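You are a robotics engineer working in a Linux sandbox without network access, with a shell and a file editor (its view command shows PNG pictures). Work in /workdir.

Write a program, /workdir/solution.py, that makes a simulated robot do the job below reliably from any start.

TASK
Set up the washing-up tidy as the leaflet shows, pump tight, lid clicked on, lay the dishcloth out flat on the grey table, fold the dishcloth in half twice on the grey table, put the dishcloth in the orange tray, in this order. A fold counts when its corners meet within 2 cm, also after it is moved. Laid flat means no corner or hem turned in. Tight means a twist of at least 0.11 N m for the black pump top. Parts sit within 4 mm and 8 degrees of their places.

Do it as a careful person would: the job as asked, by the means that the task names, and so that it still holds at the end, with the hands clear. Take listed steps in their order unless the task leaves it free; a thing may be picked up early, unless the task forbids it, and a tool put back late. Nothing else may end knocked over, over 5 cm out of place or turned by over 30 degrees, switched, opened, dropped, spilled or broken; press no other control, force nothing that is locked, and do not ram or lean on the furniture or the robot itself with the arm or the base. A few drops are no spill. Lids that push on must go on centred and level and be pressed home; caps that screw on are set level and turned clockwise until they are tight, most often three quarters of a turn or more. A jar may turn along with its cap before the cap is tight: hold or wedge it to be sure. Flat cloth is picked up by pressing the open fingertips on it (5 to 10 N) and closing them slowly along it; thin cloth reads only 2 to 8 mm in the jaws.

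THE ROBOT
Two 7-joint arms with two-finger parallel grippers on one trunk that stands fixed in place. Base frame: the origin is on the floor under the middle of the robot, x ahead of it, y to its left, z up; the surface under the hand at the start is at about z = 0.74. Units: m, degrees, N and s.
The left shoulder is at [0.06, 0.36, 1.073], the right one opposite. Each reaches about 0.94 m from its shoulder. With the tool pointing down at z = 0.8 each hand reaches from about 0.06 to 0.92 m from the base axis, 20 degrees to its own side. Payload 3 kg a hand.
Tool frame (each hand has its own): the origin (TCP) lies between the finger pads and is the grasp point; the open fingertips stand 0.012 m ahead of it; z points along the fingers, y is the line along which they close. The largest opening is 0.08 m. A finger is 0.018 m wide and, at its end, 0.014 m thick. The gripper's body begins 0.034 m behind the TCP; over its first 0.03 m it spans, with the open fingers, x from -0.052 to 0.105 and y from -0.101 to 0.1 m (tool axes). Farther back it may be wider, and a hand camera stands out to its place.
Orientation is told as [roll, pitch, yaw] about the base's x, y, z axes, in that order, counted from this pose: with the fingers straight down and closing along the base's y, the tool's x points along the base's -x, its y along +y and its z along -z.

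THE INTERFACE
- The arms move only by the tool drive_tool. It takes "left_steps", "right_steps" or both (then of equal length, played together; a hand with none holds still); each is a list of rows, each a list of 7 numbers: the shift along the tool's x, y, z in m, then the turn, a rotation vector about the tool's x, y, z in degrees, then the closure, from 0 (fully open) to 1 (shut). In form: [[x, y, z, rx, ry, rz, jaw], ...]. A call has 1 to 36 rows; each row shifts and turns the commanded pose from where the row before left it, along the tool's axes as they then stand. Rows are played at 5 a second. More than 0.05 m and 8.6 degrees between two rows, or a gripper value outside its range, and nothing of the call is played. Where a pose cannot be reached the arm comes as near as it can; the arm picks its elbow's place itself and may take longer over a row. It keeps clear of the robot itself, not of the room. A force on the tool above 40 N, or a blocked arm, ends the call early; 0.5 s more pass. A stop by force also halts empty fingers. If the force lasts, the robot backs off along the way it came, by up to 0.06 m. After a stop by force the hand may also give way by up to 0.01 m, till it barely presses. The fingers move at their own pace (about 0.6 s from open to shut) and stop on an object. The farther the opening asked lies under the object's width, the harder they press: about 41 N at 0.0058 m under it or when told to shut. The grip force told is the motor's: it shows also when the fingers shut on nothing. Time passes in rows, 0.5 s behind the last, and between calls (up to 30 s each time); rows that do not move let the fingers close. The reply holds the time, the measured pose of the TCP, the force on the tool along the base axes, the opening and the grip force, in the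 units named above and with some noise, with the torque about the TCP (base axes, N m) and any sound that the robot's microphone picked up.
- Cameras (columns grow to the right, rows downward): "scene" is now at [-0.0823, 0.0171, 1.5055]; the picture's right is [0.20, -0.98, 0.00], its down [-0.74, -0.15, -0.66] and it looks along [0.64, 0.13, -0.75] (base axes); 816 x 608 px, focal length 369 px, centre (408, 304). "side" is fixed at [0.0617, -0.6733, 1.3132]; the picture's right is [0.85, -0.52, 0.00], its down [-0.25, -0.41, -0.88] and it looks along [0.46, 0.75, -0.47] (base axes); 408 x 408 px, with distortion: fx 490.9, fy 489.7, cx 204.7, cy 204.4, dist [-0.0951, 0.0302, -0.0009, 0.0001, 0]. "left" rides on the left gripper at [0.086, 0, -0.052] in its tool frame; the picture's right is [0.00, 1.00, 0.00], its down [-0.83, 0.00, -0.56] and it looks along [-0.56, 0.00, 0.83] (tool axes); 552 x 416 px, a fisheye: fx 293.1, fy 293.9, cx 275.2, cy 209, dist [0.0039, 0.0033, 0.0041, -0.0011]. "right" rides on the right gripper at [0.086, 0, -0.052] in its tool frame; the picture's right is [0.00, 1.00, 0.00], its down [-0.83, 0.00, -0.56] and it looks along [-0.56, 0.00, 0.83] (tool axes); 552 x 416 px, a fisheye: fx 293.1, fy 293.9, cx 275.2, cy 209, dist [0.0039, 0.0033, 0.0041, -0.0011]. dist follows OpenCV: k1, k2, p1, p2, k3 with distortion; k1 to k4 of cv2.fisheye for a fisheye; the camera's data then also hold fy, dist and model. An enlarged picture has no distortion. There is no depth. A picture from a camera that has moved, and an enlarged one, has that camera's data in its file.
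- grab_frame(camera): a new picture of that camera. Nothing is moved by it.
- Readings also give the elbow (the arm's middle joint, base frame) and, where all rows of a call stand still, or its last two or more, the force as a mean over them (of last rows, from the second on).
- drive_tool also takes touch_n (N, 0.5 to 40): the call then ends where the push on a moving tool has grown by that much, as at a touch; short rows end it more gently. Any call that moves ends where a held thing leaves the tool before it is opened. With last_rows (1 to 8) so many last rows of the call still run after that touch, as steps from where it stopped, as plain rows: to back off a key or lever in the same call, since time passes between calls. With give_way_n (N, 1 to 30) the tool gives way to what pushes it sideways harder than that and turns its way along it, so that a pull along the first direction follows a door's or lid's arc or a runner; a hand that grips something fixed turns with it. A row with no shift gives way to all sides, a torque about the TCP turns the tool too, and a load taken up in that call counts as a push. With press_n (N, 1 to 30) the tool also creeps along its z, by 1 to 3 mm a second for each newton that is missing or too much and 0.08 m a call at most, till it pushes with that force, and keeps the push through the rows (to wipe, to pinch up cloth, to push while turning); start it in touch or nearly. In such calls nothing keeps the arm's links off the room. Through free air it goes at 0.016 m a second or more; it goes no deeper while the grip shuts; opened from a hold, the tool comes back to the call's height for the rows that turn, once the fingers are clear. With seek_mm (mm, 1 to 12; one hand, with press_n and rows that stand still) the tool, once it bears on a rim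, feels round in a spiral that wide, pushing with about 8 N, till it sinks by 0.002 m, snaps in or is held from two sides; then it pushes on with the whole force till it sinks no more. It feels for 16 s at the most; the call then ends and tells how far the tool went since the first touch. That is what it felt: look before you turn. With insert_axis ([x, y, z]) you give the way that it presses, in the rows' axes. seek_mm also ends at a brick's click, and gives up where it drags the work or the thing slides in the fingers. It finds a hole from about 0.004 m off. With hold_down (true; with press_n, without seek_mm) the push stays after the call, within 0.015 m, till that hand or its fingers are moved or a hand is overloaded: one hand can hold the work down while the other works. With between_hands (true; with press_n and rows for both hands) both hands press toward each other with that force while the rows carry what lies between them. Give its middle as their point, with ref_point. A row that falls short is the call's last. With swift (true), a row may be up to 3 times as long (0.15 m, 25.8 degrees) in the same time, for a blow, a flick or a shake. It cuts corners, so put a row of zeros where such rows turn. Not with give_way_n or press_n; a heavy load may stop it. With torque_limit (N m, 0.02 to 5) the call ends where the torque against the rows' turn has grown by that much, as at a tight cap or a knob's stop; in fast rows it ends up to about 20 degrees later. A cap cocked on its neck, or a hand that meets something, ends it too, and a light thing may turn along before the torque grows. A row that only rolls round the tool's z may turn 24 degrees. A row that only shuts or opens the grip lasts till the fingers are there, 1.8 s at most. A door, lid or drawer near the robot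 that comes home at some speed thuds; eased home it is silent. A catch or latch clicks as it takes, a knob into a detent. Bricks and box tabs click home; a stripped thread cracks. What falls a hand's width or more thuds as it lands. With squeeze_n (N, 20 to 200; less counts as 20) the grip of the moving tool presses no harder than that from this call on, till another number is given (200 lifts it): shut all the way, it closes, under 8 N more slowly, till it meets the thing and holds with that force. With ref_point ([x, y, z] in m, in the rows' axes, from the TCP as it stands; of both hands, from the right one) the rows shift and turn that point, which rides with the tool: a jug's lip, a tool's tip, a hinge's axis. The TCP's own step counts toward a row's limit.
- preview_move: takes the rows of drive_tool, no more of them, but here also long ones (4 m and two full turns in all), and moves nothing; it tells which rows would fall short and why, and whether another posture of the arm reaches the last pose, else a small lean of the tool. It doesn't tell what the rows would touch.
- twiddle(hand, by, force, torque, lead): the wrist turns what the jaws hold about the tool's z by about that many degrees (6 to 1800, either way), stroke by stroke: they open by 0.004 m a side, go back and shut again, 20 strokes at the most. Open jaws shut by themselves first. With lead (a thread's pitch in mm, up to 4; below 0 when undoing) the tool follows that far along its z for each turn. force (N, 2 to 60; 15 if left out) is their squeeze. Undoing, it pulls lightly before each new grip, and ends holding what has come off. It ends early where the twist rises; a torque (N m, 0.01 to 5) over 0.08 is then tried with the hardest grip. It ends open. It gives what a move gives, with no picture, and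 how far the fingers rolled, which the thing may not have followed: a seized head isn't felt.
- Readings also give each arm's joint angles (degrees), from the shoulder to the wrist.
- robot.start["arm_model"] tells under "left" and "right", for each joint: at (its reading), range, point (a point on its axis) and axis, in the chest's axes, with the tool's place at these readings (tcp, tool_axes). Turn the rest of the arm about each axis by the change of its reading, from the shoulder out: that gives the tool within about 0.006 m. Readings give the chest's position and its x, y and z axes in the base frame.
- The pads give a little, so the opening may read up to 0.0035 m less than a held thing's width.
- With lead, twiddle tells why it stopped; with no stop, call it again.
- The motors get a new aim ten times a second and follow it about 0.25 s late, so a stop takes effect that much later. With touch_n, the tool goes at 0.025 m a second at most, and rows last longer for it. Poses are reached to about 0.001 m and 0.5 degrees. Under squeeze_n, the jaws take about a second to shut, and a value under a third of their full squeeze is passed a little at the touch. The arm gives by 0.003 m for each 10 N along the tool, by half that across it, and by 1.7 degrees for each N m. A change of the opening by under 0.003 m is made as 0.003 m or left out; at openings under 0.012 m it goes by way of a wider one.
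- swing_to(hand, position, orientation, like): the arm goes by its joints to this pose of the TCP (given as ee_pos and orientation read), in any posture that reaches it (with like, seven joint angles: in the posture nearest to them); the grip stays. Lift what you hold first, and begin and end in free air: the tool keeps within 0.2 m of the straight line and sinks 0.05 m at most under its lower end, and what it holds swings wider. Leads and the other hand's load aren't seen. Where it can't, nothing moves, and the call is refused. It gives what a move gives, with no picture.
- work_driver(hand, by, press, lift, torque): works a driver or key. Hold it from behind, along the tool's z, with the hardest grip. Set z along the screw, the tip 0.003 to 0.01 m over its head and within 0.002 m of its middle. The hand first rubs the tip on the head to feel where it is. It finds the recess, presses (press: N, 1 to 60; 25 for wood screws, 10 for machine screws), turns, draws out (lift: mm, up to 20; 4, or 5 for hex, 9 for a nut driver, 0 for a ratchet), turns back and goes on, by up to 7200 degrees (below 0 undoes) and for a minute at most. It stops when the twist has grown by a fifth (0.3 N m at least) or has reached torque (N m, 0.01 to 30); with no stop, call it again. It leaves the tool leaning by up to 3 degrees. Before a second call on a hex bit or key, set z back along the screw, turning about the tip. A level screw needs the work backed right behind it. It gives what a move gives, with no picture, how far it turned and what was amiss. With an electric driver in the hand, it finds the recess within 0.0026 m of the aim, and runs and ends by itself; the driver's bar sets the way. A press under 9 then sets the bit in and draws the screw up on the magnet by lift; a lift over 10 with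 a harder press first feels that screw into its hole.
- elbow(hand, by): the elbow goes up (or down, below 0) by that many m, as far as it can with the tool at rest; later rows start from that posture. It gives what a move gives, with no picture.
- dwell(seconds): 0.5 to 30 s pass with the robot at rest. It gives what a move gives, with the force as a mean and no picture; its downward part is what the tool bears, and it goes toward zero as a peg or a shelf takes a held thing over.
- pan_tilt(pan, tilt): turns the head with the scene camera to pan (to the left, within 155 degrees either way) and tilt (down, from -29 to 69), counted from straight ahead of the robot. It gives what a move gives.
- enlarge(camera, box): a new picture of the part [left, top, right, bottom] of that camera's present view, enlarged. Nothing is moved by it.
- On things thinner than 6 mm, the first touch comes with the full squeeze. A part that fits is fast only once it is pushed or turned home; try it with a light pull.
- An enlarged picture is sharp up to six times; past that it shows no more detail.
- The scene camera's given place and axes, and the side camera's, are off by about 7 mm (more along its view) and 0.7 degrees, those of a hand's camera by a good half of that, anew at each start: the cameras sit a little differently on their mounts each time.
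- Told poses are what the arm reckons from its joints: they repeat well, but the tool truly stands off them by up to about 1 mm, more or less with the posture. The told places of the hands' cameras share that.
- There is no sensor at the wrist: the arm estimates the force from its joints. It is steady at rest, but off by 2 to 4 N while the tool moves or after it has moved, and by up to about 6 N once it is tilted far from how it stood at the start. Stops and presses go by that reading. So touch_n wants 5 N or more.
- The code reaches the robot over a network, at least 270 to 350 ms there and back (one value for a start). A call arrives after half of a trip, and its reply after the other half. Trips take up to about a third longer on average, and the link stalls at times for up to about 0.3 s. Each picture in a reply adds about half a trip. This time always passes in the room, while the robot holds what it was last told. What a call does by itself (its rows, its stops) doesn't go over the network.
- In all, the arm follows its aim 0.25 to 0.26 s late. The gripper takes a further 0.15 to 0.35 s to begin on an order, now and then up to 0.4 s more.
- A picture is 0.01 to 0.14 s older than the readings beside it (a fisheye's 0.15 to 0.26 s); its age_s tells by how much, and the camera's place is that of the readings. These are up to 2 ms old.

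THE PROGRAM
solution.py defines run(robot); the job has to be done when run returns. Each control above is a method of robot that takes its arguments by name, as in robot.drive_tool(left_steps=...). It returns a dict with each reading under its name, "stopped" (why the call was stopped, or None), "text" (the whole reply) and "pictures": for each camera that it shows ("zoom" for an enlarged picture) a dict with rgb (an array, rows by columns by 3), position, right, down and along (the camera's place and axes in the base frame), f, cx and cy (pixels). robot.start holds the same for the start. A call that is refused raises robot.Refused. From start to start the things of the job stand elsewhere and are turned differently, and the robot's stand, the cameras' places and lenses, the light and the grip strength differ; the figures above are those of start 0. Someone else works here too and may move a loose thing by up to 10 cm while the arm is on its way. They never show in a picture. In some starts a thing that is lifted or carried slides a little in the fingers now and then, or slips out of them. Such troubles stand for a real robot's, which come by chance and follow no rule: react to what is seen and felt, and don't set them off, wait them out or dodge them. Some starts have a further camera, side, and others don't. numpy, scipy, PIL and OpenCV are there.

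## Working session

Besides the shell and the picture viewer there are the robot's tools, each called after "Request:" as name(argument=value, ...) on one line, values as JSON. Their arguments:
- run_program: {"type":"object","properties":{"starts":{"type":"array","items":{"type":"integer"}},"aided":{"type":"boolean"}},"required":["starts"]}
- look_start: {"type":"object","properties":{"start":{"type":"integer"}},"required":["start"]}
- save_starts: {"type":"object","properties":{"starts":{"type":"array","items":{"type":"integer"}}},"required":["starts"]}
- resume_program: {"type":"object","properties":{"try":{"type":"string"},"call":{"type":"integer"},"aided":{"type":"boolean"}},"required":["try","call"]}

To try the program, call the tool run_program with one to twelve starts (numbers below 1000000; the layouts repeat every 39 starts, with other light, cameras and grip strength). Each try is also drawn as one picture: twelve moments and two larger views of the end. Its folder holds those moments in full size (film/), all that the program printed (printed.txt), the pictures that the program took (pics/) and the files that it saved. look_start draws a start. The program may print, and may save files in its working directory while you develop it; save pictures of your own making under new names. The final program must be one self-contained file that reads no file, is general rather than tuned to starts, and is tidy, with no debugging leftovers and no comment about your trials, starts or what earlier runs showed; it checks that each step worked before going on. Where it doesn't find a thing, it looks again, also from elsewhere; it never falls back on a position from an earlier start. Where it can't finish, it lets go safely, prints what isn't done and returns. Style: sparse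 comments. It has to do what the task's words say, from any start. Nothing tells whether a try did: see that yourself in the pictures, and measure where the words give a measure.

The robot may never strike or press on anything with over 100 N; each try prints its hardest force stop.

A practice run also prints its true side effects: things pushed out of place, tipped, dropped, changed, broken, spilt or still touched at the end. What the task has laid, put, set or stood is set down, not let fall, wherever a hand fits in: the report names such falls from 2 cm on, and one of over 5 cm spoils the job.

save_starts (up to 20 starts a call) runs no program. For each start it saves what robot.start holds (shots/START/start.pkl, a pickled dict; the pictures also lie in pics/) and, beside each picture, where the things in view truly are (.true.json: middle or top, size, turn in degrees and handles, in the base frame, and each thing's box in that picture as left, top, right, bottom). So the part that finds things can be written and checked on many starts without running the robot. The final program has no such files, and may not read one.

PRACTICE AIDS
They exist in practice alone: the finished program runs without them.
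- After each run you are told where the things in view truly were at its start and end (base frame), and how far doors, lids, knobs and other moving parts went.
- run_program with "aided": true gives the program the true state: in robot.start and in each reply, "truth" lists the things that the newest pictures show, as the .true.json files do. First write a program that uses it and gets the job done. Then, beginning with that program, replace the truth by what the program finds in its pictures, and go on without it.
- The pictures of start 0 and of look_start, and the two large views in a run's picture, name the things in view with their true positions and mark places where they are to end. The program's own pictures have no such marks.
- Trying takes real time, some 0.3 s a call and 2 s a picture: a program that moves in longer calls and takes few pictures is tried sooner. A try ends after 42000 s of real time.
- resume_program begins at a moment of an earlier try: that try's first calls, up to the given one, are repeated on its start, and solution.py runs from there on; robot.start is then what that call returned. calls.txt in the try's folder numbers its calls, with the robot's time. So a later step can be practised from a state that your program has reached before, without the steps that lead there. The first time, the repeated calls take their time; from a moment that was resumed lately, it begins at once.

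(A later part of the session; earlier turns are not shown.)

```bash
cd /workdir; cat dev/cl4.py
```

```text
# A way to take the cloth: the place down from the held hem and along it, the closing direction, the opening, where the cloth leaves the jaws,
# the hand's shift as the jaws open, and how far the way into the cloth is turned from straight down it.
Nip = namedtuple('Nip', 'down along angle opening foot shift bias')
NIPS = {'bis': Nip(0.014, 0.014, 45, 0.036, (0.027, 0.027), 0.022, 45),
        'cross': Nip(0.022, 0.022, -45, 0.046, (0.022, 0.03), 0, 45),
        'hem': Nip(0.02, 0, 90, 0.056, (0.02, 0.08), 0.028, 0)}
Pinch = namedtuple('Pinch', 'pos inward opening slack', defaults=[0])
Hold = namedtuple('Hold', 'station flip skew lean end_lean')


def cloth_truth(say=None):
    c = _LOG['truth']['dishcloth']
    if say is not None: log('CLOTH', say, c['own_corners'], c['lies_open'], c['top_z'])
    return np.array(c['own_corners']), c['lies_open']


def spins(v):
    return spin(v.reshape(-1, 3)).reshape(v.shape + (3,))


def cloth_axes(hand, style, pos, inward, share=1):
    """Closing along `inward`, leaning about that line; off the table, the tool also leans to keep the wrist in easy reach."""
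    flip, skew, lean, end_lean = np.asarray(style, float).T
    inward, lean = np.broadcast_arrays(inward + (1 - share) * skew, lean + share * (end_lean - lean))
    axes = spins(lean[..., None] * heading(inward)) @ spins((inward + flip)[..., None] * UP) @ tool_axes(0)
    wrist = pos - 0.207 * axes[..., 2] - hand.chain.points[0]
    height = pos[..., 2] - TABLE
    excess = (np.clip(norm(wrist) - 0.755, 0, 0.1) * np.clip((height - 0.04) / 0.06, 0, 1)
              - np.clip(0.29 - norm(wrist[..., :2]), 0, 0.1) * np.clip((height - 0.025) / 0.035, 0, 1))
    return spins(300 * excess[..., None] * unit(np.cross(wrist, UP))) @ axes


class Laundry:
    def __init__(self, body, room):
        self.body, self.room = body, room
        self.hands = body.left, body.right
        self.n = 0
        self.middle = room.wall - 0.459
        self.lane = self.middle - 0.16
        self.near = max(room.front + 0.025, 0.34)
        self.centre = vec(self.near + 0.165, self.lane, TABLE)
        self.holds = {}
        self.offset = np.zeros(3)

    def solids(self):
        return self.room.solids('cloth', *self.ignored)
    ignored = ()

    def park(self, hand):
        pos = vec(0.4, self.lane + 0.36 * hand.side, 1.08)
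        if norm(hand.pos - pos) > 0.03:
            options = [(pos, tool_axes(yaw), abs(yaw) / 50, None) for yaw in (0, -20, 20)]
            hand.swing(hand.stations(options, self.solids(), hand.gap, 0.0), self.solids())

    def look(self, hand):
        self.body.call('grab_frame', camera=hand.name)

    def scene(self, tag):
        self.body.call('enlarge', camera='scene', box=[300, 190, 620, 430])
        C, op = cloth_truth(tag)
        o = (self.hands[0].pos + self.hands[1].pos) / 2
        log('STATE', tag, op, ' '.join('(%4.0f %4.0f %4.0f)' % tuple(q) for q in 1000 * (C - at_height(o, o[2] if 'hang' in tag else TABLE + .001))))
        return C, op

    def view(self, hand, centre, distance, leans=(0, 10, 20), yaws=np.arange(-180, 180, 15.0)):
        self.park(hand.other)
        hand.swing(hand.stations(viewpoints(centre, distance, leans, yaws), self.room.solids(), hand.gap, 0.0), self.room.solids())
        return View(self.body.call('enlarge', camera=hand.name, box=[110, 0, 440, 295])['pictures']['zoom'])

    def survey(self, tag, centre=None, distance=0.45):
        centre = self.centre if centre is None else centre
        view = self.view(self.body.right, centre, distance)
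        C, op = cloth_truth(tag)
        outline = Outline(view, centre)
        outline.corners = [outline.corner(t) for t in outline.tips()] if tag.startswith('pass') else []
        near = [C[c.number] - c.pos for c in outline.corners if c.misfit < 0.14 and norm((C[c.number] - c.pos)[:2]) < 0.012 and C[c.number, 2] < TABLE + 0.005]
        if near: self.offset = at_height(np.median(near, 0), 0)
        log('   offset', self.offset, len(near))
        im = outline.image[..., ::-1].astype(np.uint8).copy(); self.n += 1
        px = lambda p: (int((outline.grid[0, 0, 1] - p[1]) * 1000), int((outline.grid[0, 0, 0] - p[0]) * 1000))
        for i, c in enumerate(C - self.offset): cv2.circle(im, px(c), 2, (0, 0, 255), -1); cv2.putText(im, str(i), px(c), 0, 0.5, (0, 255, 255))
        cv2.putText(im, '%s %.2f' % (tag, op), (85, 110), 0, 0.7, (0, 255, 255), 2)
        cv2.imwrite('top%02d.png' % self.n, im[70:530, 70:530])
        return outline

    def tray_grips(self, pose):
        ahead = max((s * pose.axes[:, 1] for s in (1, -1)), key=lambda a: a[0])
        return at_height(pose.pos - 0.1185 * ahead, TABLE + 0.02), bearing(ahead)

    def slide_tray(self, goal):
        hand, room = self.body.right, self.room
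        rim, yaw = self.tray_grips(room.things['tray'])
        end, end_yaw = self.tray_grips(goal)
        hand.set_gap(0.03)
        options = [(rim, tool_axes(yaw + turn, pitch), abs(pitch) / 10, None) for turn in (-90, 90) for pitch in (0, -15, 15)]
        stations = hand.stations(options, room.solids('cloth', 'tray'), 0.03, 0.07)
        corner = vec(min(rim[0], end[0]), (end if end[0] > rim[0] else rim)[1], rim[2])
        way = np.vstack([np.linspace(rim, corner, 4), np.linspace(corner, end, 10)])
        turned = np.r_[np.linspace(0, 1, 4), np.ones(10)] if end[0] > rim[0] else np.r_[np.zeros(4), np.linspace(0, 1, 10)]
        axes = spins(turned[:, None, None] * (end_yaw - yaw) * UP) @ np.array([s.axes for s in stations])
        q, fine = hand.chain.follow(np.array([s.q for s in stations]), np.broadcast_to(way[:, None], axes.shape[:-1]), axes)
        extra = 20 * ~fine.all(0) + np.maximum(15 - hand.chain.leeway(q).min(0), 0) / 5 + crowding(clearance(room.solids('cloth', 'tray')[1:], hand.hull(q)).min(0))
        stations = sorted((s._replace(cost=s.cost + e) for s, e in zip(stations, extra)), key=lambda s: s.cost); log('   tray cost %.1f' % stations[0].cost)
        station = hand.swing(stations, room.solids('cloth'))
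        hand.move(station.pos, touch_n=8)
        hand.set_gap(0)
        axes = spin((end_yaw - yaw) * UP) @ station.axes
        self.duet({hand: [(corner, axes if end[0] > rim[0] else station.axes), (end, axes)]}, step=0.025, turn=4, check=False)
        hand.set_gap(0.03)
        hand.move(hand.pos + 0.1 * UP)
        room.things['tray'] = goal

    def finger(self, pos, yaws):
        """Brings the shut fingertips of the better placed hand to just over a point."""
        low = at_height(pos, TABLE + 0.021)
        options = [(low, tool_axes(yaw), 0, None) for yaw in yaws]
        found = [(s[0].cost + 3 * hand.side * (self.lane - pos[1]), hand.side, s) for hand in self.hands for s in [hand.stations(options, self.solids(), 0.0, 0.08, alone=True)] if s]
        if not found: raise Trouble('the cloth cannot be reached')
        _, side, stations = min(found, key=lambda f: f[0])
        hand = self.hands[side < 0]
        self.park(hand.other)
        hand.set_gap(0)
        hand.swing(stations, self.solids())
        hand.move(at_height(pos, TABLE + 0.03))
        return hand

    def tug(self, pos, shift):
        hand = self.finger(pos, bearing(shift) + np.array([0, 180, 30, -30, 150, -150]))
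        self.bear({hand: pos}, 4)
        hand.move(hand.aim.pos + shift, step=0.008)
        self.rise([hand])

    def sweep(self, pos, inward, variant):
        at = lambda s, z: at_height(pos + (s + 0.009) * heading(inward), TABLE + 0.012 + z)
        hand = self.finger(at(0.05, 0), [inward, inward + 180])
        way = [(0.05, 0.004), (0.034, 0.004), (0.02, 0.012), (0.008, 0.012), (-0.008, 0.007)] if variant else [(0.05, 0.004), (0.02, 0.004), (0.006, 0.006), (-0.008, 0.006)]
        self.duet({hand: [(at(*p), None) for p in way]}, step=0.005, check=False)
        self.bear({hand: hand.aim.pos}, 5)
        self.rise([hand])

    def plan(self, pinches, courses):
        """Postures from which the hands can pinch and then follow their courses of (position, closing direction, share)."""
        solids, plans = self.solids(), []
        for hand, pinch in pinches.items():
            low = at_height(pinch.pos, TABLE + 0.021)
            styles = lattice([-90, 90], np.linspace(-pinch.slack, pinch.slack, 5 if pinch.slack else 1), [0, -15, 15, -30, 30], [0])
            options = [(low, axes, abs(style[1]) / 20 + abs(style[2]) / 15, tuple(style[:3])) for style, axes in zip(styles, cloth_axes(hand, styles, low, pinch.inward, 0))]
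            stations = hand.stations(options, solids, pinch.opening, 0.07, alone=True, keep=len(options))
            stations = [s for i, s in enumerate(stations) if sum(s.tag == t.tag for t in stations[:i]) < 2]
            holds = [Hold(s, *s.tag, lean) for s in stations for lean in (0, -15, 15, -30, 30) if abs(lean - s.tag[2]) <= (30 if pinch.slack else 15)]
            if not holds:
                return 99, None
            pos, *rest = (np.array(column)[:, None] for column in zip((low, pinch.inward, 0), *courses[hand]))
            axes = cloth_axes(hand, [h[1:] for h in holds], pos, *rest)
            q, fine = hand.chain.follow(np.array([h.station.q for h in holds]), np.broadcast_to(pos, axes.shape[:-1]), axes)
            cost = (np.array([h.station.cost + (abs(h.end_lean) + abs(h.end_lean - h.lean)) / 30 for h in holds])
                    + np.maximum(20 - hand.chain.leeway(q).min(0), 0) / 10 + np.maximum(50 - q[..., 3].min(0), 0) / 6
                    + 20 * (1 - fine.mean(0)) + 20 * ~fine.all(0))
            order = np.argsort(cost)
            keep = [i for n, i in enumerate(order) if sum(holds[i][1:4] == holds[j][1:4] for j in order[:n]) < (1 if pinch.slack else 4)][:36]
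            hulls = hand.hull(q[np.r_[0:len(q) - 1:2, -1]][:, keep])
            room = clearance(solids[1:], hulls).min(0)
            plans.append(([holds[i] for i in keep], cost[keep] + crowding(room / 2) + 20 * (room < 0.003), hulls))
        (firsts, first_cost, first_hulls), (seconds, second_cost, second_hulls) = plans
        apart = np.array([separation(first_hulls[:, i, None], second_hulls).min(0) for i in range(len(firsts))])
        cost = first_cost[:, None] + second_cost + crowding(apart / 2) + 40 * (apart < 0.004)
        i, j = np.unravel_index(cost.argmin(), cost.shape)
        return cost[i, j], dict(zip(pinches, (firsts[i], seconds[j])))

    def pinch(self, pinches, holds, force=7):
        """The hands hover, go down and pinch; returns those that hold cloth."""
        self.holds = holds
        self.body.play({h: [(h.aim.pos, h.aim.axes, 1 - p.opening / OPEN)] for h, p in pinches.items()})
        middle = np.mean([p.pos for p in pinches.values()], 0)
        for hand in sorted(pinches, key=lambda h: h.side):
            if hand.side < 0: self.park(hand.other)
            station = holds[hand].station
            aside = station.above + 0.04 * unit(at_height(station.pos - middle, 0)) + 0.02 * UP
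            q = hand.chain.approach(station.q, aside, station.axes, 5)
            if norm(hand.chain.pose(q)[0] - aside) < 0.001 and q[3] > 30:
                station = station._replace(above=aside, q=q)
            hand.swing([station], self.solids())
            p = pinches[hand]; log('   pinch', hand.name, p.pos, 'dir %.0f' % p.inward, np.array(holds[hand][1:]), 'yaw %.0f' % (bearing(-station.axes[:, 0])), np.round(hand.q))
        self.duet({h: [(s.above, s.axes), (at_height(s.pos, TABLE + 0.034 + self.thick), s.axes), (at_height(s.pos, TABLE + 0.026 + self.thick), s.axes)] for h, (s, *_) in holds.items()}, step=0.025)
        if force: self.bear({h: s.pos for h, (s, *_) in holds.items()}, force)
        else: self.duet({h: [(at_height(s.pos, TABLE + 0.0135 + self.thick + 0.009 * norm(h.axes[:2, 2])), s.axes)] for h, (s, *_) in holds.items()}, step=0.005)
        self.body.play({h: [(h.aim.pos, h.aim.axes, 1 - (0.014 + share * (p.opening - 0.014)) * (share > 0) / OPEN) for share in np.linspace(1, 0, 9)[1:]] for h, p in pinches.items()})
        if any(h.gap > 0.012 for h in holds):
            self.body.play({h: h.path(count=2) for h in holds})
        log('   HELD', [(h.name[0], h.gap) for h in holds])
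        return [h for h in holds if h.gap > 0.0012]
    thick = 0

    def bear(self, places, force):
        """Sets the fingertips down at these places till each hand bears on the table with about that force."""
        rest = {h: h.force[2] for h in places}
        heights = {h: TABLE + 0.0135 + 0.009 * norm(h.axes[:2, 2]) + self.thick - GIVE * force * 0.7 for h in places}
        for attempt in range(4):
            count = max(len(h.path(at_height(p, heights[h]), count=1 if attempt else 4)) for h, p in places.items())
            ways = {h: h.path(at_height(p, heights[h]), count=count) for h, p in places.items()}
            self.body.play({h: way + way[-1:] for h, way in ways.items()})
            missing = {h: force - (h.force[2] - rest[h] + (h.pos[2] - heights[h]) / GIVE) / 2 for h in places}
            log('   bear', [(round(h.force[2] - rest[h], 1), round((h.pos[2] - heights[h]) / GIVE, 1)) for h in places])
            if max(np.abs(list(missing.values()))) < 0.3 * force + 0.5:
                break
            heights = {h: heights[h] - GIVE * missing[h] for h in places}

    def follow(self, courses, **options):
        return self.duet({h: [(p, cloth_axes(h, self.holds[h][1:], p, *rest)) for p, *rest in course]
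                          for h, course in courses.items()}, **options)

    def duet(self, ways, step=0.03, turn=7.0, check=True, **options):
        paths = {hand: [] for hand in ways}
        for goals in zip(*ways.values()):
            starts = {hand: paths[hand][-1] if paths[hand] else hand.aim for hand in ways}
            count = max(len(hand.path(*goal, step, turn, start=starts[hand])) for hand, goal in zip(ways, goals))
            for hand, goal in zip(ways, goals):
                paths[hand] += hand.path(*goal, step, turn, count, starts[hand])
        Q = {}
        if check:
            S = {}
            for hand, poses in paths.items():
                q, fine = hand.chain.follow(hand.q, np.array([p[0] for p in poses]), np.array([p[1] for p in poses]))
                S[hand] = hand.spheres(q); Q[hand] = q[-1]
                room = clearance(self.solids()[1:], S[hand]).min()
                if not fine.all() or room < 0.005: log('   WARN', hand.name, 'fine %.2f' % fine.mean(), 'room %.3f' % room, np.round(q[-1]))
            if len(S) == 2:
                gap = min(clearance([cluster(a)], b) for a, b in zip(*S.values()))
                if gap < 0.01: log('   WARN hands %.3f' % gap)
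        reply = self.body.play(paths, **options)
        for h, q in Q.items():
            if np.abs(q - h.q).max() > 6 and not reply['stopped']: log('   DRIFT', h.name, np.round(q), np.round(h.q))
        return reply

    def let_go(self, shifts, openings, pulls=None):
        """Opens by degrees while each hand shifts, so that the finger on the cloth's side stays where it is."""
        shares = np.linspace(0, 1, 6)
        paths = {h: [(h.aim.pos + lagging * shift, h.aim.axes, 1 - max(share * openings[h], 0.014) / OPEN)
                     for lagging, share in zip(shares, [*shares[1:], 1])] for h, shift in shifts.items()}
        if pulls:
            for h, path in paths.items():
                path += [(path[-1][0] + s * pulls[h], *path[-1][1:]) for s in np.linspace(0, 1, 5)]
        self.body.play(paths)

    def rise(self, hands):
        middle = np.mean([h.aim.pos for h in hands], 0)
        self.duet({h: [(at_height(h.aim.pos, max(h.aim.pos[2] + 0.02, TABLE + 0.06)), None),
                       (at_height(h.aim.pos + 0.02 * unit(h.aim.pos - middle), max(h.aim.pos[2] + 0.04, TABLE + 0.11)), None)] for h in hands}, check=False)

    def give_up(self, pinches):
        self.let_go({h: np.zeros(3) for h in pinches}, {h: p.opening for h, p in pinches.items()}); self.rise(list(pinches))

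    def laying(self, drop, low, y, mode):
        """Way of the hands that lays down what hangs `drop` below them."""
        front, near = self.room.front, self.near
        if mode == 'edge':
            back, end, sunk = front - (0.06 if front > 0.28 else 0.04), near + drop + 0.005, np.clip(0.4 * drop, 0.065, 0.12)
            profile = [(back, drop + 0.06), (back, sunk), (front + 0.03, sunk - 0.005), (end - 0.04, low + 0.015), (end, low)]
        elif mode == 'ramp':
            back, end = near - 0.05, near + drop + 0.05
            profile = [(back, drop + 0.06), (back, drop + 0.035), (back + 0.12, drop - 0.025), (end - 0.03, low + 0.015), (end, low)]
        else:
            back, end = min(front + 0.44, 0.81, near + drop + 0.13), near + 0.02
            profile = [(back, drop + 0.06), (back, drop + 0.025), (back - 0.07, drop - 0.02), (end + 0.04, low + 0.03), (end, low)]
        corners = np.array([vec(x, y, TABLE + h) for x, h in profile])
        return [corners[0]] + [p for a, b in zip(corners, corners[1:]) for p in np.linspace(a, b, 2 + int(norm(b - a) / 0.09))[1:]]

    def shake(self):
        shifts = [0.07, -0.07] * 3 + [0, 0, 0]
        self.body.play({h: [(h.aim.pos + vec(s, 0, 0), h.aim.axes, h.jaw) for s in shifts] for h in self.hands}, swift=True)

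    def plan_spread(self, tips, nips, centre, edge, slack):
        left, right = self.hands
        across = at_height(tips[0].pos - tips[1].pos, 0)
        swing = wrap(90 - bearing(across))
        if abs(swing) > 115:
            return 99, None
        away = (centre - tips[0].pos) @ np.cross(across, UP) < 0
        nips, pinches, senses = dict(zip(self.hands, nips)), {}, {}
        for hand, tip in zip(self.hands, tips):
            nip, senses[hand] = nips[hand], hand.side * (1 if away else -1)
            down = tip.inward - nip.bias * senses[hand]
            pinches[hand] = Pinch(tip.pos + nip.down * heading(down) + nip.along * heading(down + 90 * senses[hand]), down + senses[hand] * nip.angle, nip.opening, slack)
        across = pinches[left].pos - pinches[right].pos
        middle, span = at_height(pinches[right].pos + across / 2, TABLE + 0.1), norm(across)
        way = self.laying(sum(CLOTH) - edge - 0.022, 0.036, self.lane, 'edge' if away else 'toward')
        top = vec(np.clip(middle[0] - 0.1 * away, self.near + 0.08, 0.62), self.lane, 1.11)
        closing, lifts, courses = {}, {}, {}
        for hand, pinch in pinches.items():
            turn = swing + wrap(180 * away + senses[hand] * nips[hand].angle - pinch.inward - swing)
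            closing[hand] = pinch.inward + turn
            arm = hand.side * unit(across) / 2
            lifts[hand] = [(middle - 0.03 * UP + arm * max(0.92 * span, 0.19), pinch.inward, 0)] + [
                (middle + s * (top - middle) + spin(s * wrap(90 - bearing(across)) * UP) @ arm * max(0.92 * span, 0.205), pinch.inward + s * turn, s) for s in np.linspace(0, 1, 9)[1:]]
            out = vec(0, hand.side * (edge - sum(n.foot[1] for n in nips.values())) / 2, 0)
            courses[hand] = lifts[hand] + [(p + out, closing[hand], 1) for p in [top, *way, at_height(way[-1] + nips[hand].shift * heading(180 * (not away)), TABLE + 0.02)]]
        cost, holds = self.plan(pinches, courses)
        return cost + 4 * (not away), (pinches, holds, lifts, top, closing, away, nips, edge)

    def spread(self, plan, shaking):
        left, right = self.hands
        pinches, holds, lifts, top, closing, away, nips, edge = plan
        if len(self.pinch(pinches, holds, 8)) < 2:
            return self.give_up(pinches)
        if norm(left.pos - right.pos) < 0.19:
            self.duet({h: [(h.pos + 0.015 * UP, None)] for h in pinches}, check=False)
            if self.follow({h: lift[:1] for h, lift in lifts.items()}, step=0.005, touch_n=7)['stopped']:
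                log('   TOO SHORT'); return self.give_up(pinches)
        else:
            self.follow({h: lift[:1] for h, lift in lifts.items()})
        self.follow({h: lift[1:] for h, lift in lifts.items()}, step=0.048, turn=8.4)
        if min(left.gap, right.gap) > 0.0008:
            self.duet({h: [(top + vec(0, 0.21 * h.side, 0), None)] for h in pinches}, step=0.0035, touch_n=5, check=False)
        span = norm(left.pos - right.pos)
        log('   SPAN %.3f edge %.3f' % (span, span + sum(n.foot[1] for n in nips.values())), 'away' if away else 'toward')
        ahead = heading(180 * (not away))
        way = self.laying(sum(CLOTH) - edge - 0.022, 0.036, self.lane, 'edge' if away else 'toward')
        bar = lambda points, slack=0.002: {h: [(p + vec(0, (span / 2 - slack) * h.side, 0), closing[h], 1) for p in points] for h in pinches}
        for attempt in range(2):
            self.scene('hang')
            self.follow(bar(way), step=0.03)
            C, op = self.scene('laid')
            far = np.argsort(C @ ahead)[:2]
            if attempt or not shaking or op > 0.93 and abs(norm(C[far[0]] - C[far[1]]) - edge) < 0.012 and C[far, 2].max() < TABLE + 0.012: break
            self.follow(bar([at_height(way[-1] - 0.06 * ahead, TABLE + 0.15), top], 0.008), step=0.045)
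            self.scene('hang0')
            self.shake(); log('   SHAKEN', left.gap, right.gap)
        self.bear({h: h.aim.pos for h in pinches}, 4)
        self.let_go({h: -nips[h].shift * heading(closing[h]) for h in pinches}, {h: nips[h].opening + 0.002 for h in pinches},
                    {h: 0.01 * ahead + vec(0, 0.003 * h.side, 0) for h in pinches})
        self.rise(self.hands)
        return True

    def plan_drape(self, points, opening, way):
        """Pinches across the line through the two points, lifts, turns that line along y and follows the way."""
        plans, middle = [], np.mean(points, 0)
        for first, second in (points, points[::-1]):
            swing = wrap(90 - bearing(first - second))
            if abs(swing) > 115: continue
            high = at_height(middle, way[0][2])
            stops = [(at_height(middle, z), 0) for z in np.linspace(TABLE + 0.045, high[2], 3)[:2]] + [(high + s * (way[0] - high), s) for s in np.linspace(0, 1, 7)] + [(p, 1) for p in way[1:]]
            pinches = {h: Pinch(p, -swing, opening) for h, p in zip(self.hands, (first, second))}
            courses = {h: [(p + spin(s * swing * UP) @ (pinch.pos - middle), (s - 1) * swing, min(n / 8, 1)) for n, (p, s) in enumerate(stops)] for h, pinch in pinches.items()}
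            cost, holds = self.plan(pinches, courses)
            plans.append((cost, pinches, holds, courses))
        log('   drape options', [round(p[0], 1) for p in plans])
        return min(plans, key=lambda p: p[0])

    def drape(self, tag, plan, force, least, shift, again=()):
        cost, pinches, holds, courses = plan
        hands = list(pinches)
        self.pinch(pinches, holds, force)
        if min(h.gap for h in hands) < least:
            self.give_up(pinches); return False
        self.follow({h: c[:9] for h, c in courses.items()}, step=0.03)
        self.scene(tag + ' hang')
        self.follow({h: c[9:] for h, c in courses.items()}, step=0.02)
        self.scene(tag + ' laid')
        half = norm(hands[0].aim.pos - hands[1].aim.pos) / 2
        for name, way in again:
            bar = lambda points: {h: [(p + vec(0, half * h.side, 0), 0, 1) for p in points] for h in hands}
            self.follow(bar([at_height(hands[0].aim.pos / 2 + hands[1].aim.pos / 2 - vec(0.05, 0, 0), way[0][2]), way[0]]), step=0.035)
            if 'shake' in name: self.shake()
            self.follow(bar(way[1:]), step=0.02)
            self.scene(tag + ' laid ' + name)
        for h in hands: self.look(h)
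        self.left_at = [at_height(h.pos, TABLE) for h in hands]
        if shift < 0:
            self.bear({h: h.aim.pos for h in hands}, 4)
        self.let_go({h: vec(abs(shift), 0, 0) for h in hands}, {h: 0.04 if shift < 0 else 0.03 for h in hands})
        self.rise(hands)
        return True


def fake_quad(q, stage): return q


def spread_of(C): return norm(C[:, None] - C).max()


def hem_point(outline, start, toward, reach):
    """The place on the outline `reach` short of the point nearest `toward`, coming from `start`."""
    n = len(outline.edge)
    i, j = (norm((outline.edge - p)[:, :2]).argmin() for p in (start, toward))
    sense = 1 if (j - i) % n < n / 2 else -1
    arc = outline.edge[(i + sense * np.arange((sense * (j - i)) % n + 1)) % n]
    ok = np.flatnonzero((norm(arc - arc[-1]) > reach) & (norm(arc - arc[0]) < 0.225))
    if not len(ok): return None
    p = arc[ok[-1]]
    near = (outline.mask > 0) & (norm(outline.grid - p) < 0.018)
    return Tip(p, bearing(outline.grid[near].mean(0) - p), 0.5)


def gather_views(job, room):
    left, right = job.hands
    parts = np.mean([p.pos for n, p in room.things.items() if n not in ('tray', 'leaflet')], 0); parts[2] = TABLE
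    heap = at_height(room.cloth[:, :3].mean(0), TABLE)
    for hand, centre, distance, leans, yaws in [(left, parts, 0.46, (0, 10), (0, -15, 15)), (left, parts, 0.4, (15, 5, 25), (90, 75, 105, 60)),
                                                (left, heap, 0.35, (20, 10), (-60, -45, -75)), (left, parts, 0.4, (10, 0), (-165, -150, -180, -135)),
                                                (right, heap, 0.35, (20, 10), (60, 45, 75)), (right, heap, 0.35, (10, 0), (165, 150, 180, 135)), (right, heap, 0.35, (10, 0), (-60, -45, -75, -30))]:
        try: job.view(hand, centre, distance, leans, yaws)
        except Trouble as e: log('   no view', hand.name, yaws, e)
```

```bash
cd /workdir; diff dev/cl3.py dev/cl4.py | head -160; cat dev/x0.py dev/x.py dev/bx.sh
```

```text
199c199,200
<             ways = {h: h.path(at_height(p, heights[h]), count=1 if attempt else 4) for h, p in places.items()}
---
>             count = max(len(h.path(at_height(p, heights[h]), count=1 if attempt else 4)) for h, p in places.items())
>             ways = {h: h.path(at_height(p, heights[h]), count=count) for h, p in places.items()}
404,526d404
< def run(robot):
<     body, room = Body(robot), Room()
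<     eyes = TrueEyes(body, room)
<     k = STARTS.index(start_no())
<     try:
<         job = Laundry(body, room)
<         job.park(body.left); job.park(body.right); eyes.look('scene')
<         gather_views(job, room)
<         home = room.things['tray']
<         job.slide_tray(upright((min(room.front + 0.45, 0.825) + 0.12, job.middle - 0.33, TABLE), 90))
<         centre = room.cloth[:, :3].mean(0); room.cloth = np.zeros((0, 4))
<         passes, tugs, swept = 0, 0, 0
<         for attempt in range(11):
<             outline = job.survey('pass%d' % attempt, centre if passes == 0 else None)
<             C, op = cloth_truth()
<             sheet = Sheet(outline) if op > 0.7 else None
<             if sheet and sheet.misfit > 0.26: sheet = None
<             off = norm((C - job.offset - sheet.place(CORNERS))[:, :2]) if sheet else np.ones(4)
<             z = C[:, 2] - TABLE - 0.001
<             log('RESULT pass', passes, op, norm(C - np.roll(C, 1, 0)).round(3), 'z', (z * 1000).round(), *(['off', (off * 1000).round(), 'misfit %.3f' % sheet.misfit, (sheet.missing() * 1e6).round()] if sheet else []))
<             raised = [i for i in range(4) if z[i] > 0.0045 and off[i] < 0.045]
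<             if op >= 0.94 and raised and swept < 2 and (swept == 0 or off[raised].max() > 0.012):
<                 for i in raised:
<                     log('CHOSEN sweep', i, (k + swept) % 2)
<                     p = sheet.place(CORNERS[i]); job.sweep(p + job.offset, bearing(sheet.place(CORNERS[i] + 0.04 * heading(45 + 90 * i)[:2]) - p), (k + swept) % 2)
<                 swept += 1
<                 continue
<             if op >= 0.975 and off.max() < 0.012 or passes >= 3 and op >= 0.97 and off.max() < 0.02 or passes == 4 or attempt == 10: break
<             clean = {}
<             for i in range(4):
<                 near = [c for c in outline.corners if norm((C[i] - job.offset - c.pos)[:2]) < 0.012 and c.misfit < 0.21]
<                 if sheet and off[i] < 0.012:
<                     clean[i] = Tip(at_height(C[i], TABLE), bearing(sheet.place(CORNERS[i] + 0.04 * heading(45 + 90 * i)[:2]) - sheet.place(CORNERS[i])), 0.08)
<                 elif near and z[i] < 0.014:
<                     clean[i] = Tip(at_height(C[i], TABLE), near[0].inward, near[0].misfit)
<             log('   clean', {i: round(t.fill, 2) for i, t in clean.items()})
<             if passes == 0 and tugs < 2 and (tugs == 0 or 2 not in clean):
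<                 p = at_height(C[2], TABLE)
<                 near = (outline.mask > 0) & (norm(outline.grid + job.offset - p) < 0.025)
<                 out = unit(at_height(p - outline.centre, 0)) + (0.7 if k % 2 else 0.3) * unit(at_height(p - C[1], 0))
<                 log('CHOSEN tug', unit(out).round(2)); tugs += 1
<                 job.tug(p + 0.016 * unit(at_height(outline.grid[near].mean(0) + job.offset - p, 0)), (0.05 if k % 4 < 2 else 0.075) * unit(out))
<                 continue
<             pairs = []
<             for i in range(4):
<                 j = (i + 1) % 4; edge = CLOTH[i % 2]; nip = lambda n: 'bis' if n % 2 else 'cross'
<                 if i in clean and j in clean:
<                     pairs.append((3 - 4 * clean[i].fill - 4 * clean[j].fill, [(clean[i], nip(i), i), (clean[j], nip(j), j)], edge))
<                 for a, b in ((i, j), (j, i)):
<                     if a in clean and b not in clean and norm(C[a] - C[b]) > 0.13:
<                         for reach in (0.06, 0.03):
<                             tip = hem_point(outline, C[a] - job.offset, C[b] - job.offset, reach)
<                             if tip and norm(tip.pos - C[a]) > 0.13:
<                                 pairs.append((2 * norm(tip.pos - C[a]) - 4 * clean[a].fill, [(clean[a], nip(a), a), (tip._replace(pos=tip.pos + job.offset), 'hem', b)], edge)); break
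<             tips = outline.tips()
<             for a in tips:
<                 for b in tips:
<                     if norm(a.pos - b.pos) > 0.16 and a.pos[1] > b.pos[1]:
<                         pairs.append((4 * norm(a.pos - b.pos) - 2.5, [(t._replace(pos=t.pos + job.offset), 'hem', None) for t in (a, b)], CLOTH[0]))
<             pairs.sort(key=lambda p: -p[0])
<             plans = []
<             for score, ends, edge in pairs[:6]:
<                 for order in (ends, ends[::-1]):
<                     cost, plan = job.plan_spread([e[0] for e in order], [NIPS[e[1]] for e in order], outline.centre, edge, 10 if sheet else 25)
<                     if plan: log('   option', [e[1:] for e in order], 'score %.2f cost %.1f' % (score, cost))
<                     if plan and plan[1]: plans.append((cost - 12 * score, [e[1:] for e in order], plan))
<                 if plans and score < 1.5 + pairs[0][0] - 2.5 and min(p[0] for p in plans) + 12 * score < 15: break
<             if not plans: raise Trouble('no pair')
<             _, chosen, plan = min(plans, key=lambda p: p[0])
<             log('CHOSEN', chosen, 'away' if plan[5] else 'toward')
<             if job.spread(plan, k % 3 != 0): passes += 1; swept = 0
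<         if op < 0.9: return
< 
<         # fold 1
<         for attempt in range(2):
<             sheet = Sheet(outline)
<             points = sheet.place([(0.02, 0.165), (0.255, 0.165)]) + job.offset
<             way = lambda mode: job.laying(0.155, 0.022, job.lane, mode)
<             if job.drape('f1', job.plan_drape(points, 0.058, way('edge')), 8, 0.0012, 0.016, [(m, way(m)) for m in ('ramp', 'edge')] if k % 4 == 0 else ()): break
<             outline = job.survey('missed')
<         else: return
<         place = vec(job.near + 0.085, job.lane, TABLE)
<         outline = job.survey('fold1', place, distance=0.38); C, op = cloth_truth()
<         log('RESULT fold1', (norm(C[:, None] - C) + np.eye(4)).min(1).round(3), op, _LOG['truth']['dishcloth']['top_z'])
< 
<         # fold 2
<         opening = [0.058, 0.066][k % 2]; force = 8
<         y = job.middle - 0.08
<         for attempt in range(3):
<             quad = fake_quad(outline.quad(), 1) + job.offset
<             mids = (quad + np.roll(quad, -1, 0)) / 2
<             a, b = mids[mids[:, 0].argmin()], mids[mids[:, 0].argmax()]
<             u = unit(b - a)
<             job.thick = 0.002
<             way = lambda mode: job.laying(0.125, 0.024, y, mode)
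<             plan = job.plan_drape(np.array([a + 0.018 * u, b - 0.024 * u]), opening, way('edge'))
<             again = [[('ramp', way('ramp')), ('edge', way('edge'))], [('edge', way('edge'))], []][k % 3]
<             if job.drape('f2', plan, force, 0.0031 if attempt < 2 else 0.001, [0, 0, 0.016][k // 2 % 3], again): break
<             outline = job.survey('missed', place, distance=0.38); opening = [0.07, 0.056][attempt % 2]; force = 11
<         else: return
<         place = vec(job.near + 0.07, y, TABLE)
<         outline = job.survey('fold2', place, distance=0.34); C, op = cloth_truth()
<         log('RESULT fold2', '%.3f' % spread_of(C), ((C - C.mean(0))[:, :2] * 1000).round().tolist(), op, _LOG['truth']['dishcloth']['top_z'])
< 
<         # carry
<         rim, y = max(room.front + 0.02, 0.42), job.middle - 0.275
<         job.slide_tray(upright((rim + 0.12, y, TABLE), 90))
<         job.thick = 0.005; job.ignored = ('tray',)
<         way = [vec(rim + x, y, TABLE + h) for x, h in [(-0.045, 0.17), (-0.045, 0.133), (0.03, 0.13), (0.1, 0.085), (0.15, 0.042), (0.17, 0.028)]]
<         for attempt in range(2):
<             force, opening = [(0, 0.066), (6, 0.062)][(k + attempt) % 2]
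<             plan = job.plan_drape(np.array(job.left_at) + vec(0.002, 0, 0), opening, way)
<             if job.drape('carry', plan, force, 0.0031 if attempt == 0 else 0.001, [0.016, -0.02][k // 2 % 2]): break
<         job.survey('moved', room.things['tray'].pos, distance=0.34); C, op = cloth_truth()
<         log('RESULT moved', '%.3f' % spread_of(C), ((C - C.mean(0))[:, :2] * 1000).round().tolist(), op, _LOG['truth']['dishcloth']['top_z'])
<         job.slide_tray(home)
<         job.survey('home', room.things['tray'].pos, distance=0.34); C, op = cloth_truth()
<         log('RESULT home', '%.3f' % spread_of(C))
<     except Trouble as e:
<         log('TROUBLE', e); print('TROUBLE', e)
< 
< 
< STARTS = [11, 15, 16, 14, 9, 0, 1, 2, 3, 10, 7, 8]
def setup(robot):
    resumed(robot)
    body, room = Body(robot), Room()
    robot.start.pop('pictures', None)
    eyes = TrueEyes(body, room); eyes.look('scene')
    t = next(t for t in __import__('json').load(open('/workdir/shots/%d/pics/000_scene.true.json' % (start_no() % 39)))['things'] if t['name'] == 'grey table')
    eyes.take({'truth': [t]}, None)
    room.cloth = np.zeros((0, 4))
    return body, room, Laundry(body, room)


def state(job, tag):
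    job.body.call('grab_frame', camera='scene')
    C, op = cloth_truth()
    D = norm(C[:, None] - C) * 1000
    print('%-12s open %.2f top %2.0f' % (tag, op, 1000 * (_LOG['truth']['dishcloth']['top_z'] - TABLE)), ' '.join('(%4.0f %4.0f %3.0f)' % tuple(q) for q in 1000 * (C - TABLE * UP)),
          '| 03 %.0f 12 %.0f 01 %.0f 32 %.0f max %.0f' % (D[0, 3], D[1, 2], D[0, 1], D[3, 2], D.max()))
    return C


def peek(job, hand, target, frm, lean=50, distance=0.24, park=False):
    """Oblique close-up from the bearing `frm`."""
    options = []
    for l in (lean, lean - 10, lean - 20):
        for d in (0, 15, -15, 30, -30):
            for axes in (tool_axes(frm + 180 + d, 22 - l), tool_axes(frm + d, 22 + l)):
                options.append((target - axes @ (distance * CLEAR_SIGHT + LENS_AT), axes, abs(l - lean) / 10 + abs(d) / 15, None))
    try:
        if park: job.park(hand.other)
        hand.swing(hand.stations(options, job.room.solids(), hand.gap, 0.0), job.room.solids())
    except Trouble as e:
        print('no peek', e); return
    p = job.body.call('enlarge', camera=hand.name, box=[110, 0, 440, 295])['pictures']['zoom']
    job.n += 1; cv2.imwrite('top%02d.png' % job.n, cv2.resize(np.asarray(p['rgb'])[..., ::-1], (460, 460)))


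def iron(job, hand, points, yaw, gap, force):
    """Presses at each point; the jaws close along yaw."""
    hand.set_gap(gap)
    options = [(at_height(points[0], TABLE + 0.03), tool_axes(yaw + t), 0, None) for t in (-90, 90)]
    hand.swing(hand.stations(options, job.solids(), gap, 0.06), job.solids())
    way = []
    for p in points:
        low = TABLE + 0.0135 + job.thick - GIVE * force
        way += [(at_height(p, TABLE + 0.052), None), (at_height(p, TABLE + 0.024), None), (at_height(p, low), None), (at_height(p, low), None), (at_height(p, TABLE + 0.052), None)]
    job.duet({hand: way}, step=0.012, check=False)
    job.rise([hand])


def solo(job, hand, pos, inward, opening, force):
    options = [(at_height(pos, TABLE + 0.021), tool_axes(inward + t), 0, None) for t in (-90, 90)]
    hand.set_gap(opening)
    hand.swing(hand.stations(options, job.solids(), opening, 0.07), job.solids())
    job.duet({hand: [(at_height(pos, TABLE + 0.034 + job.thick), None), (at_height(pos, TABLE + 0.026 + job.thick), None)]}, step=0.025)
    job.bear({hand: pos}, force)
    job.body.play({hand: [(hand.aim.pos, hand.aim.axes, 1 - (0.014 + share * (opening - 0.014)) * (share > 0) / OPEN) for share in np.linspace(1, 0, 9)[1:]]})
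    if hand.gap > 0.012: hand.move(count=2)
    print('held', hand.gap)
def run(robot):
    body, room, job = setup(robot)
    left, right = job.hands
    C = state(job, 'flat')
    a, b = (C[0] + C[3]) / 2, (C[1] + C[2]) / 2
    u = unit(b - a); mid = (a + b) / 2
    points = np.array([mid - 0.115 * u, mid + 0.115 * u])
    way = job.laying(0.155, 0.022, job.lane, 'edge')
    cost, pinches, holds, courses = job.plan_drape(points, 0.06, way)
    job.pinch(pinches, holds, 8); print('held', left.gap, right.gap)
    state(job, 'pinched')
    job.follow({h: c[:9] for h, c in courses.items()}, step=0.04)
    state(job, 'hang')
    job.follow({h: c[9:] for h, c in courses.items()}, step=0.025)
    state(job, 'laid')
    x = left.pos[0]
    job.let_go({h: vec(0.016, 0, 0) for h in pinches}, {h: 0.03 for h in pinches})
    job.rise(job.hands)
    C = state(job, 'free')
    job.park(left)
    peek(job, right, vec(x - 0.03, job.lane - 0.08, TABLE), -90, 55, 0.22)
    job.thick = 0.002
    iron(job, right, [vec(x + 0.012, job.lane + y, TABLE) for y in (-0.11, -0.0, 0.11)], 90, 0.026, 10)
    C = state(job, 'ironed')
    peek(job, right, vec(x - 0.03, job.lane - 0.08, TABLE), -90, 55, 0.22)
    place = vec(job.near + 0.085, job.lane, TABLE)
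    outline = job.survey('fold1', place, distance=0.38)
    a, b = (C[0] + C[3]) / 2, (C[1] + C[2]) / 2
    u = unit(at_height(b - a, 0)); v = np.cross(UP, u); v *= np.sign(v[0])
    pos = (a + b) / 2 + 0.085 * v
    solo(job, right, pos, bearing(u), 0.062, 9)
    state(job, 'pinched')
    right.move(at_height(pos, TABLE + 0.19), step=0.02)
    state(job, 'hang')
    peek(job, left, at_height(pos, TABLE + 0.11), 130, 70, 0.26)
    job.park(left)
    job.duet({right: [(at_height(pos, TABLE + 0.155) - vec(0, -0.06, 0), None), (at_height(pos, TABLE + 0.1) - vec(0, 0.04, 0), None), (at_height(pos, TABLE + 0.035) - vec(0, 0.11, 0), None), (at_height(pos, TABLE + 0.024) - vec(0, 0.14, 0), None)]}, step=0.02)
    state(job, 'laid')
    job.let_go({right: vec(0, -0.016, 0)}, {right: 0.03}); job.rise([right])
    C = state(job, 'free')
    job.survey('fold2', at_height(pos, TABLE) - vec(0, 0.08, 0), distance=0.34)
cd /workdir; python3 dev/build.py src/a_core.py src/b_room.py src/c_view.py dev/aided.py src/e_sheet.py dev/cl4.py dev/x0.py dev/x.py; python3 -c "import ast;ast.parse(open('solution.py').read())"; date
```

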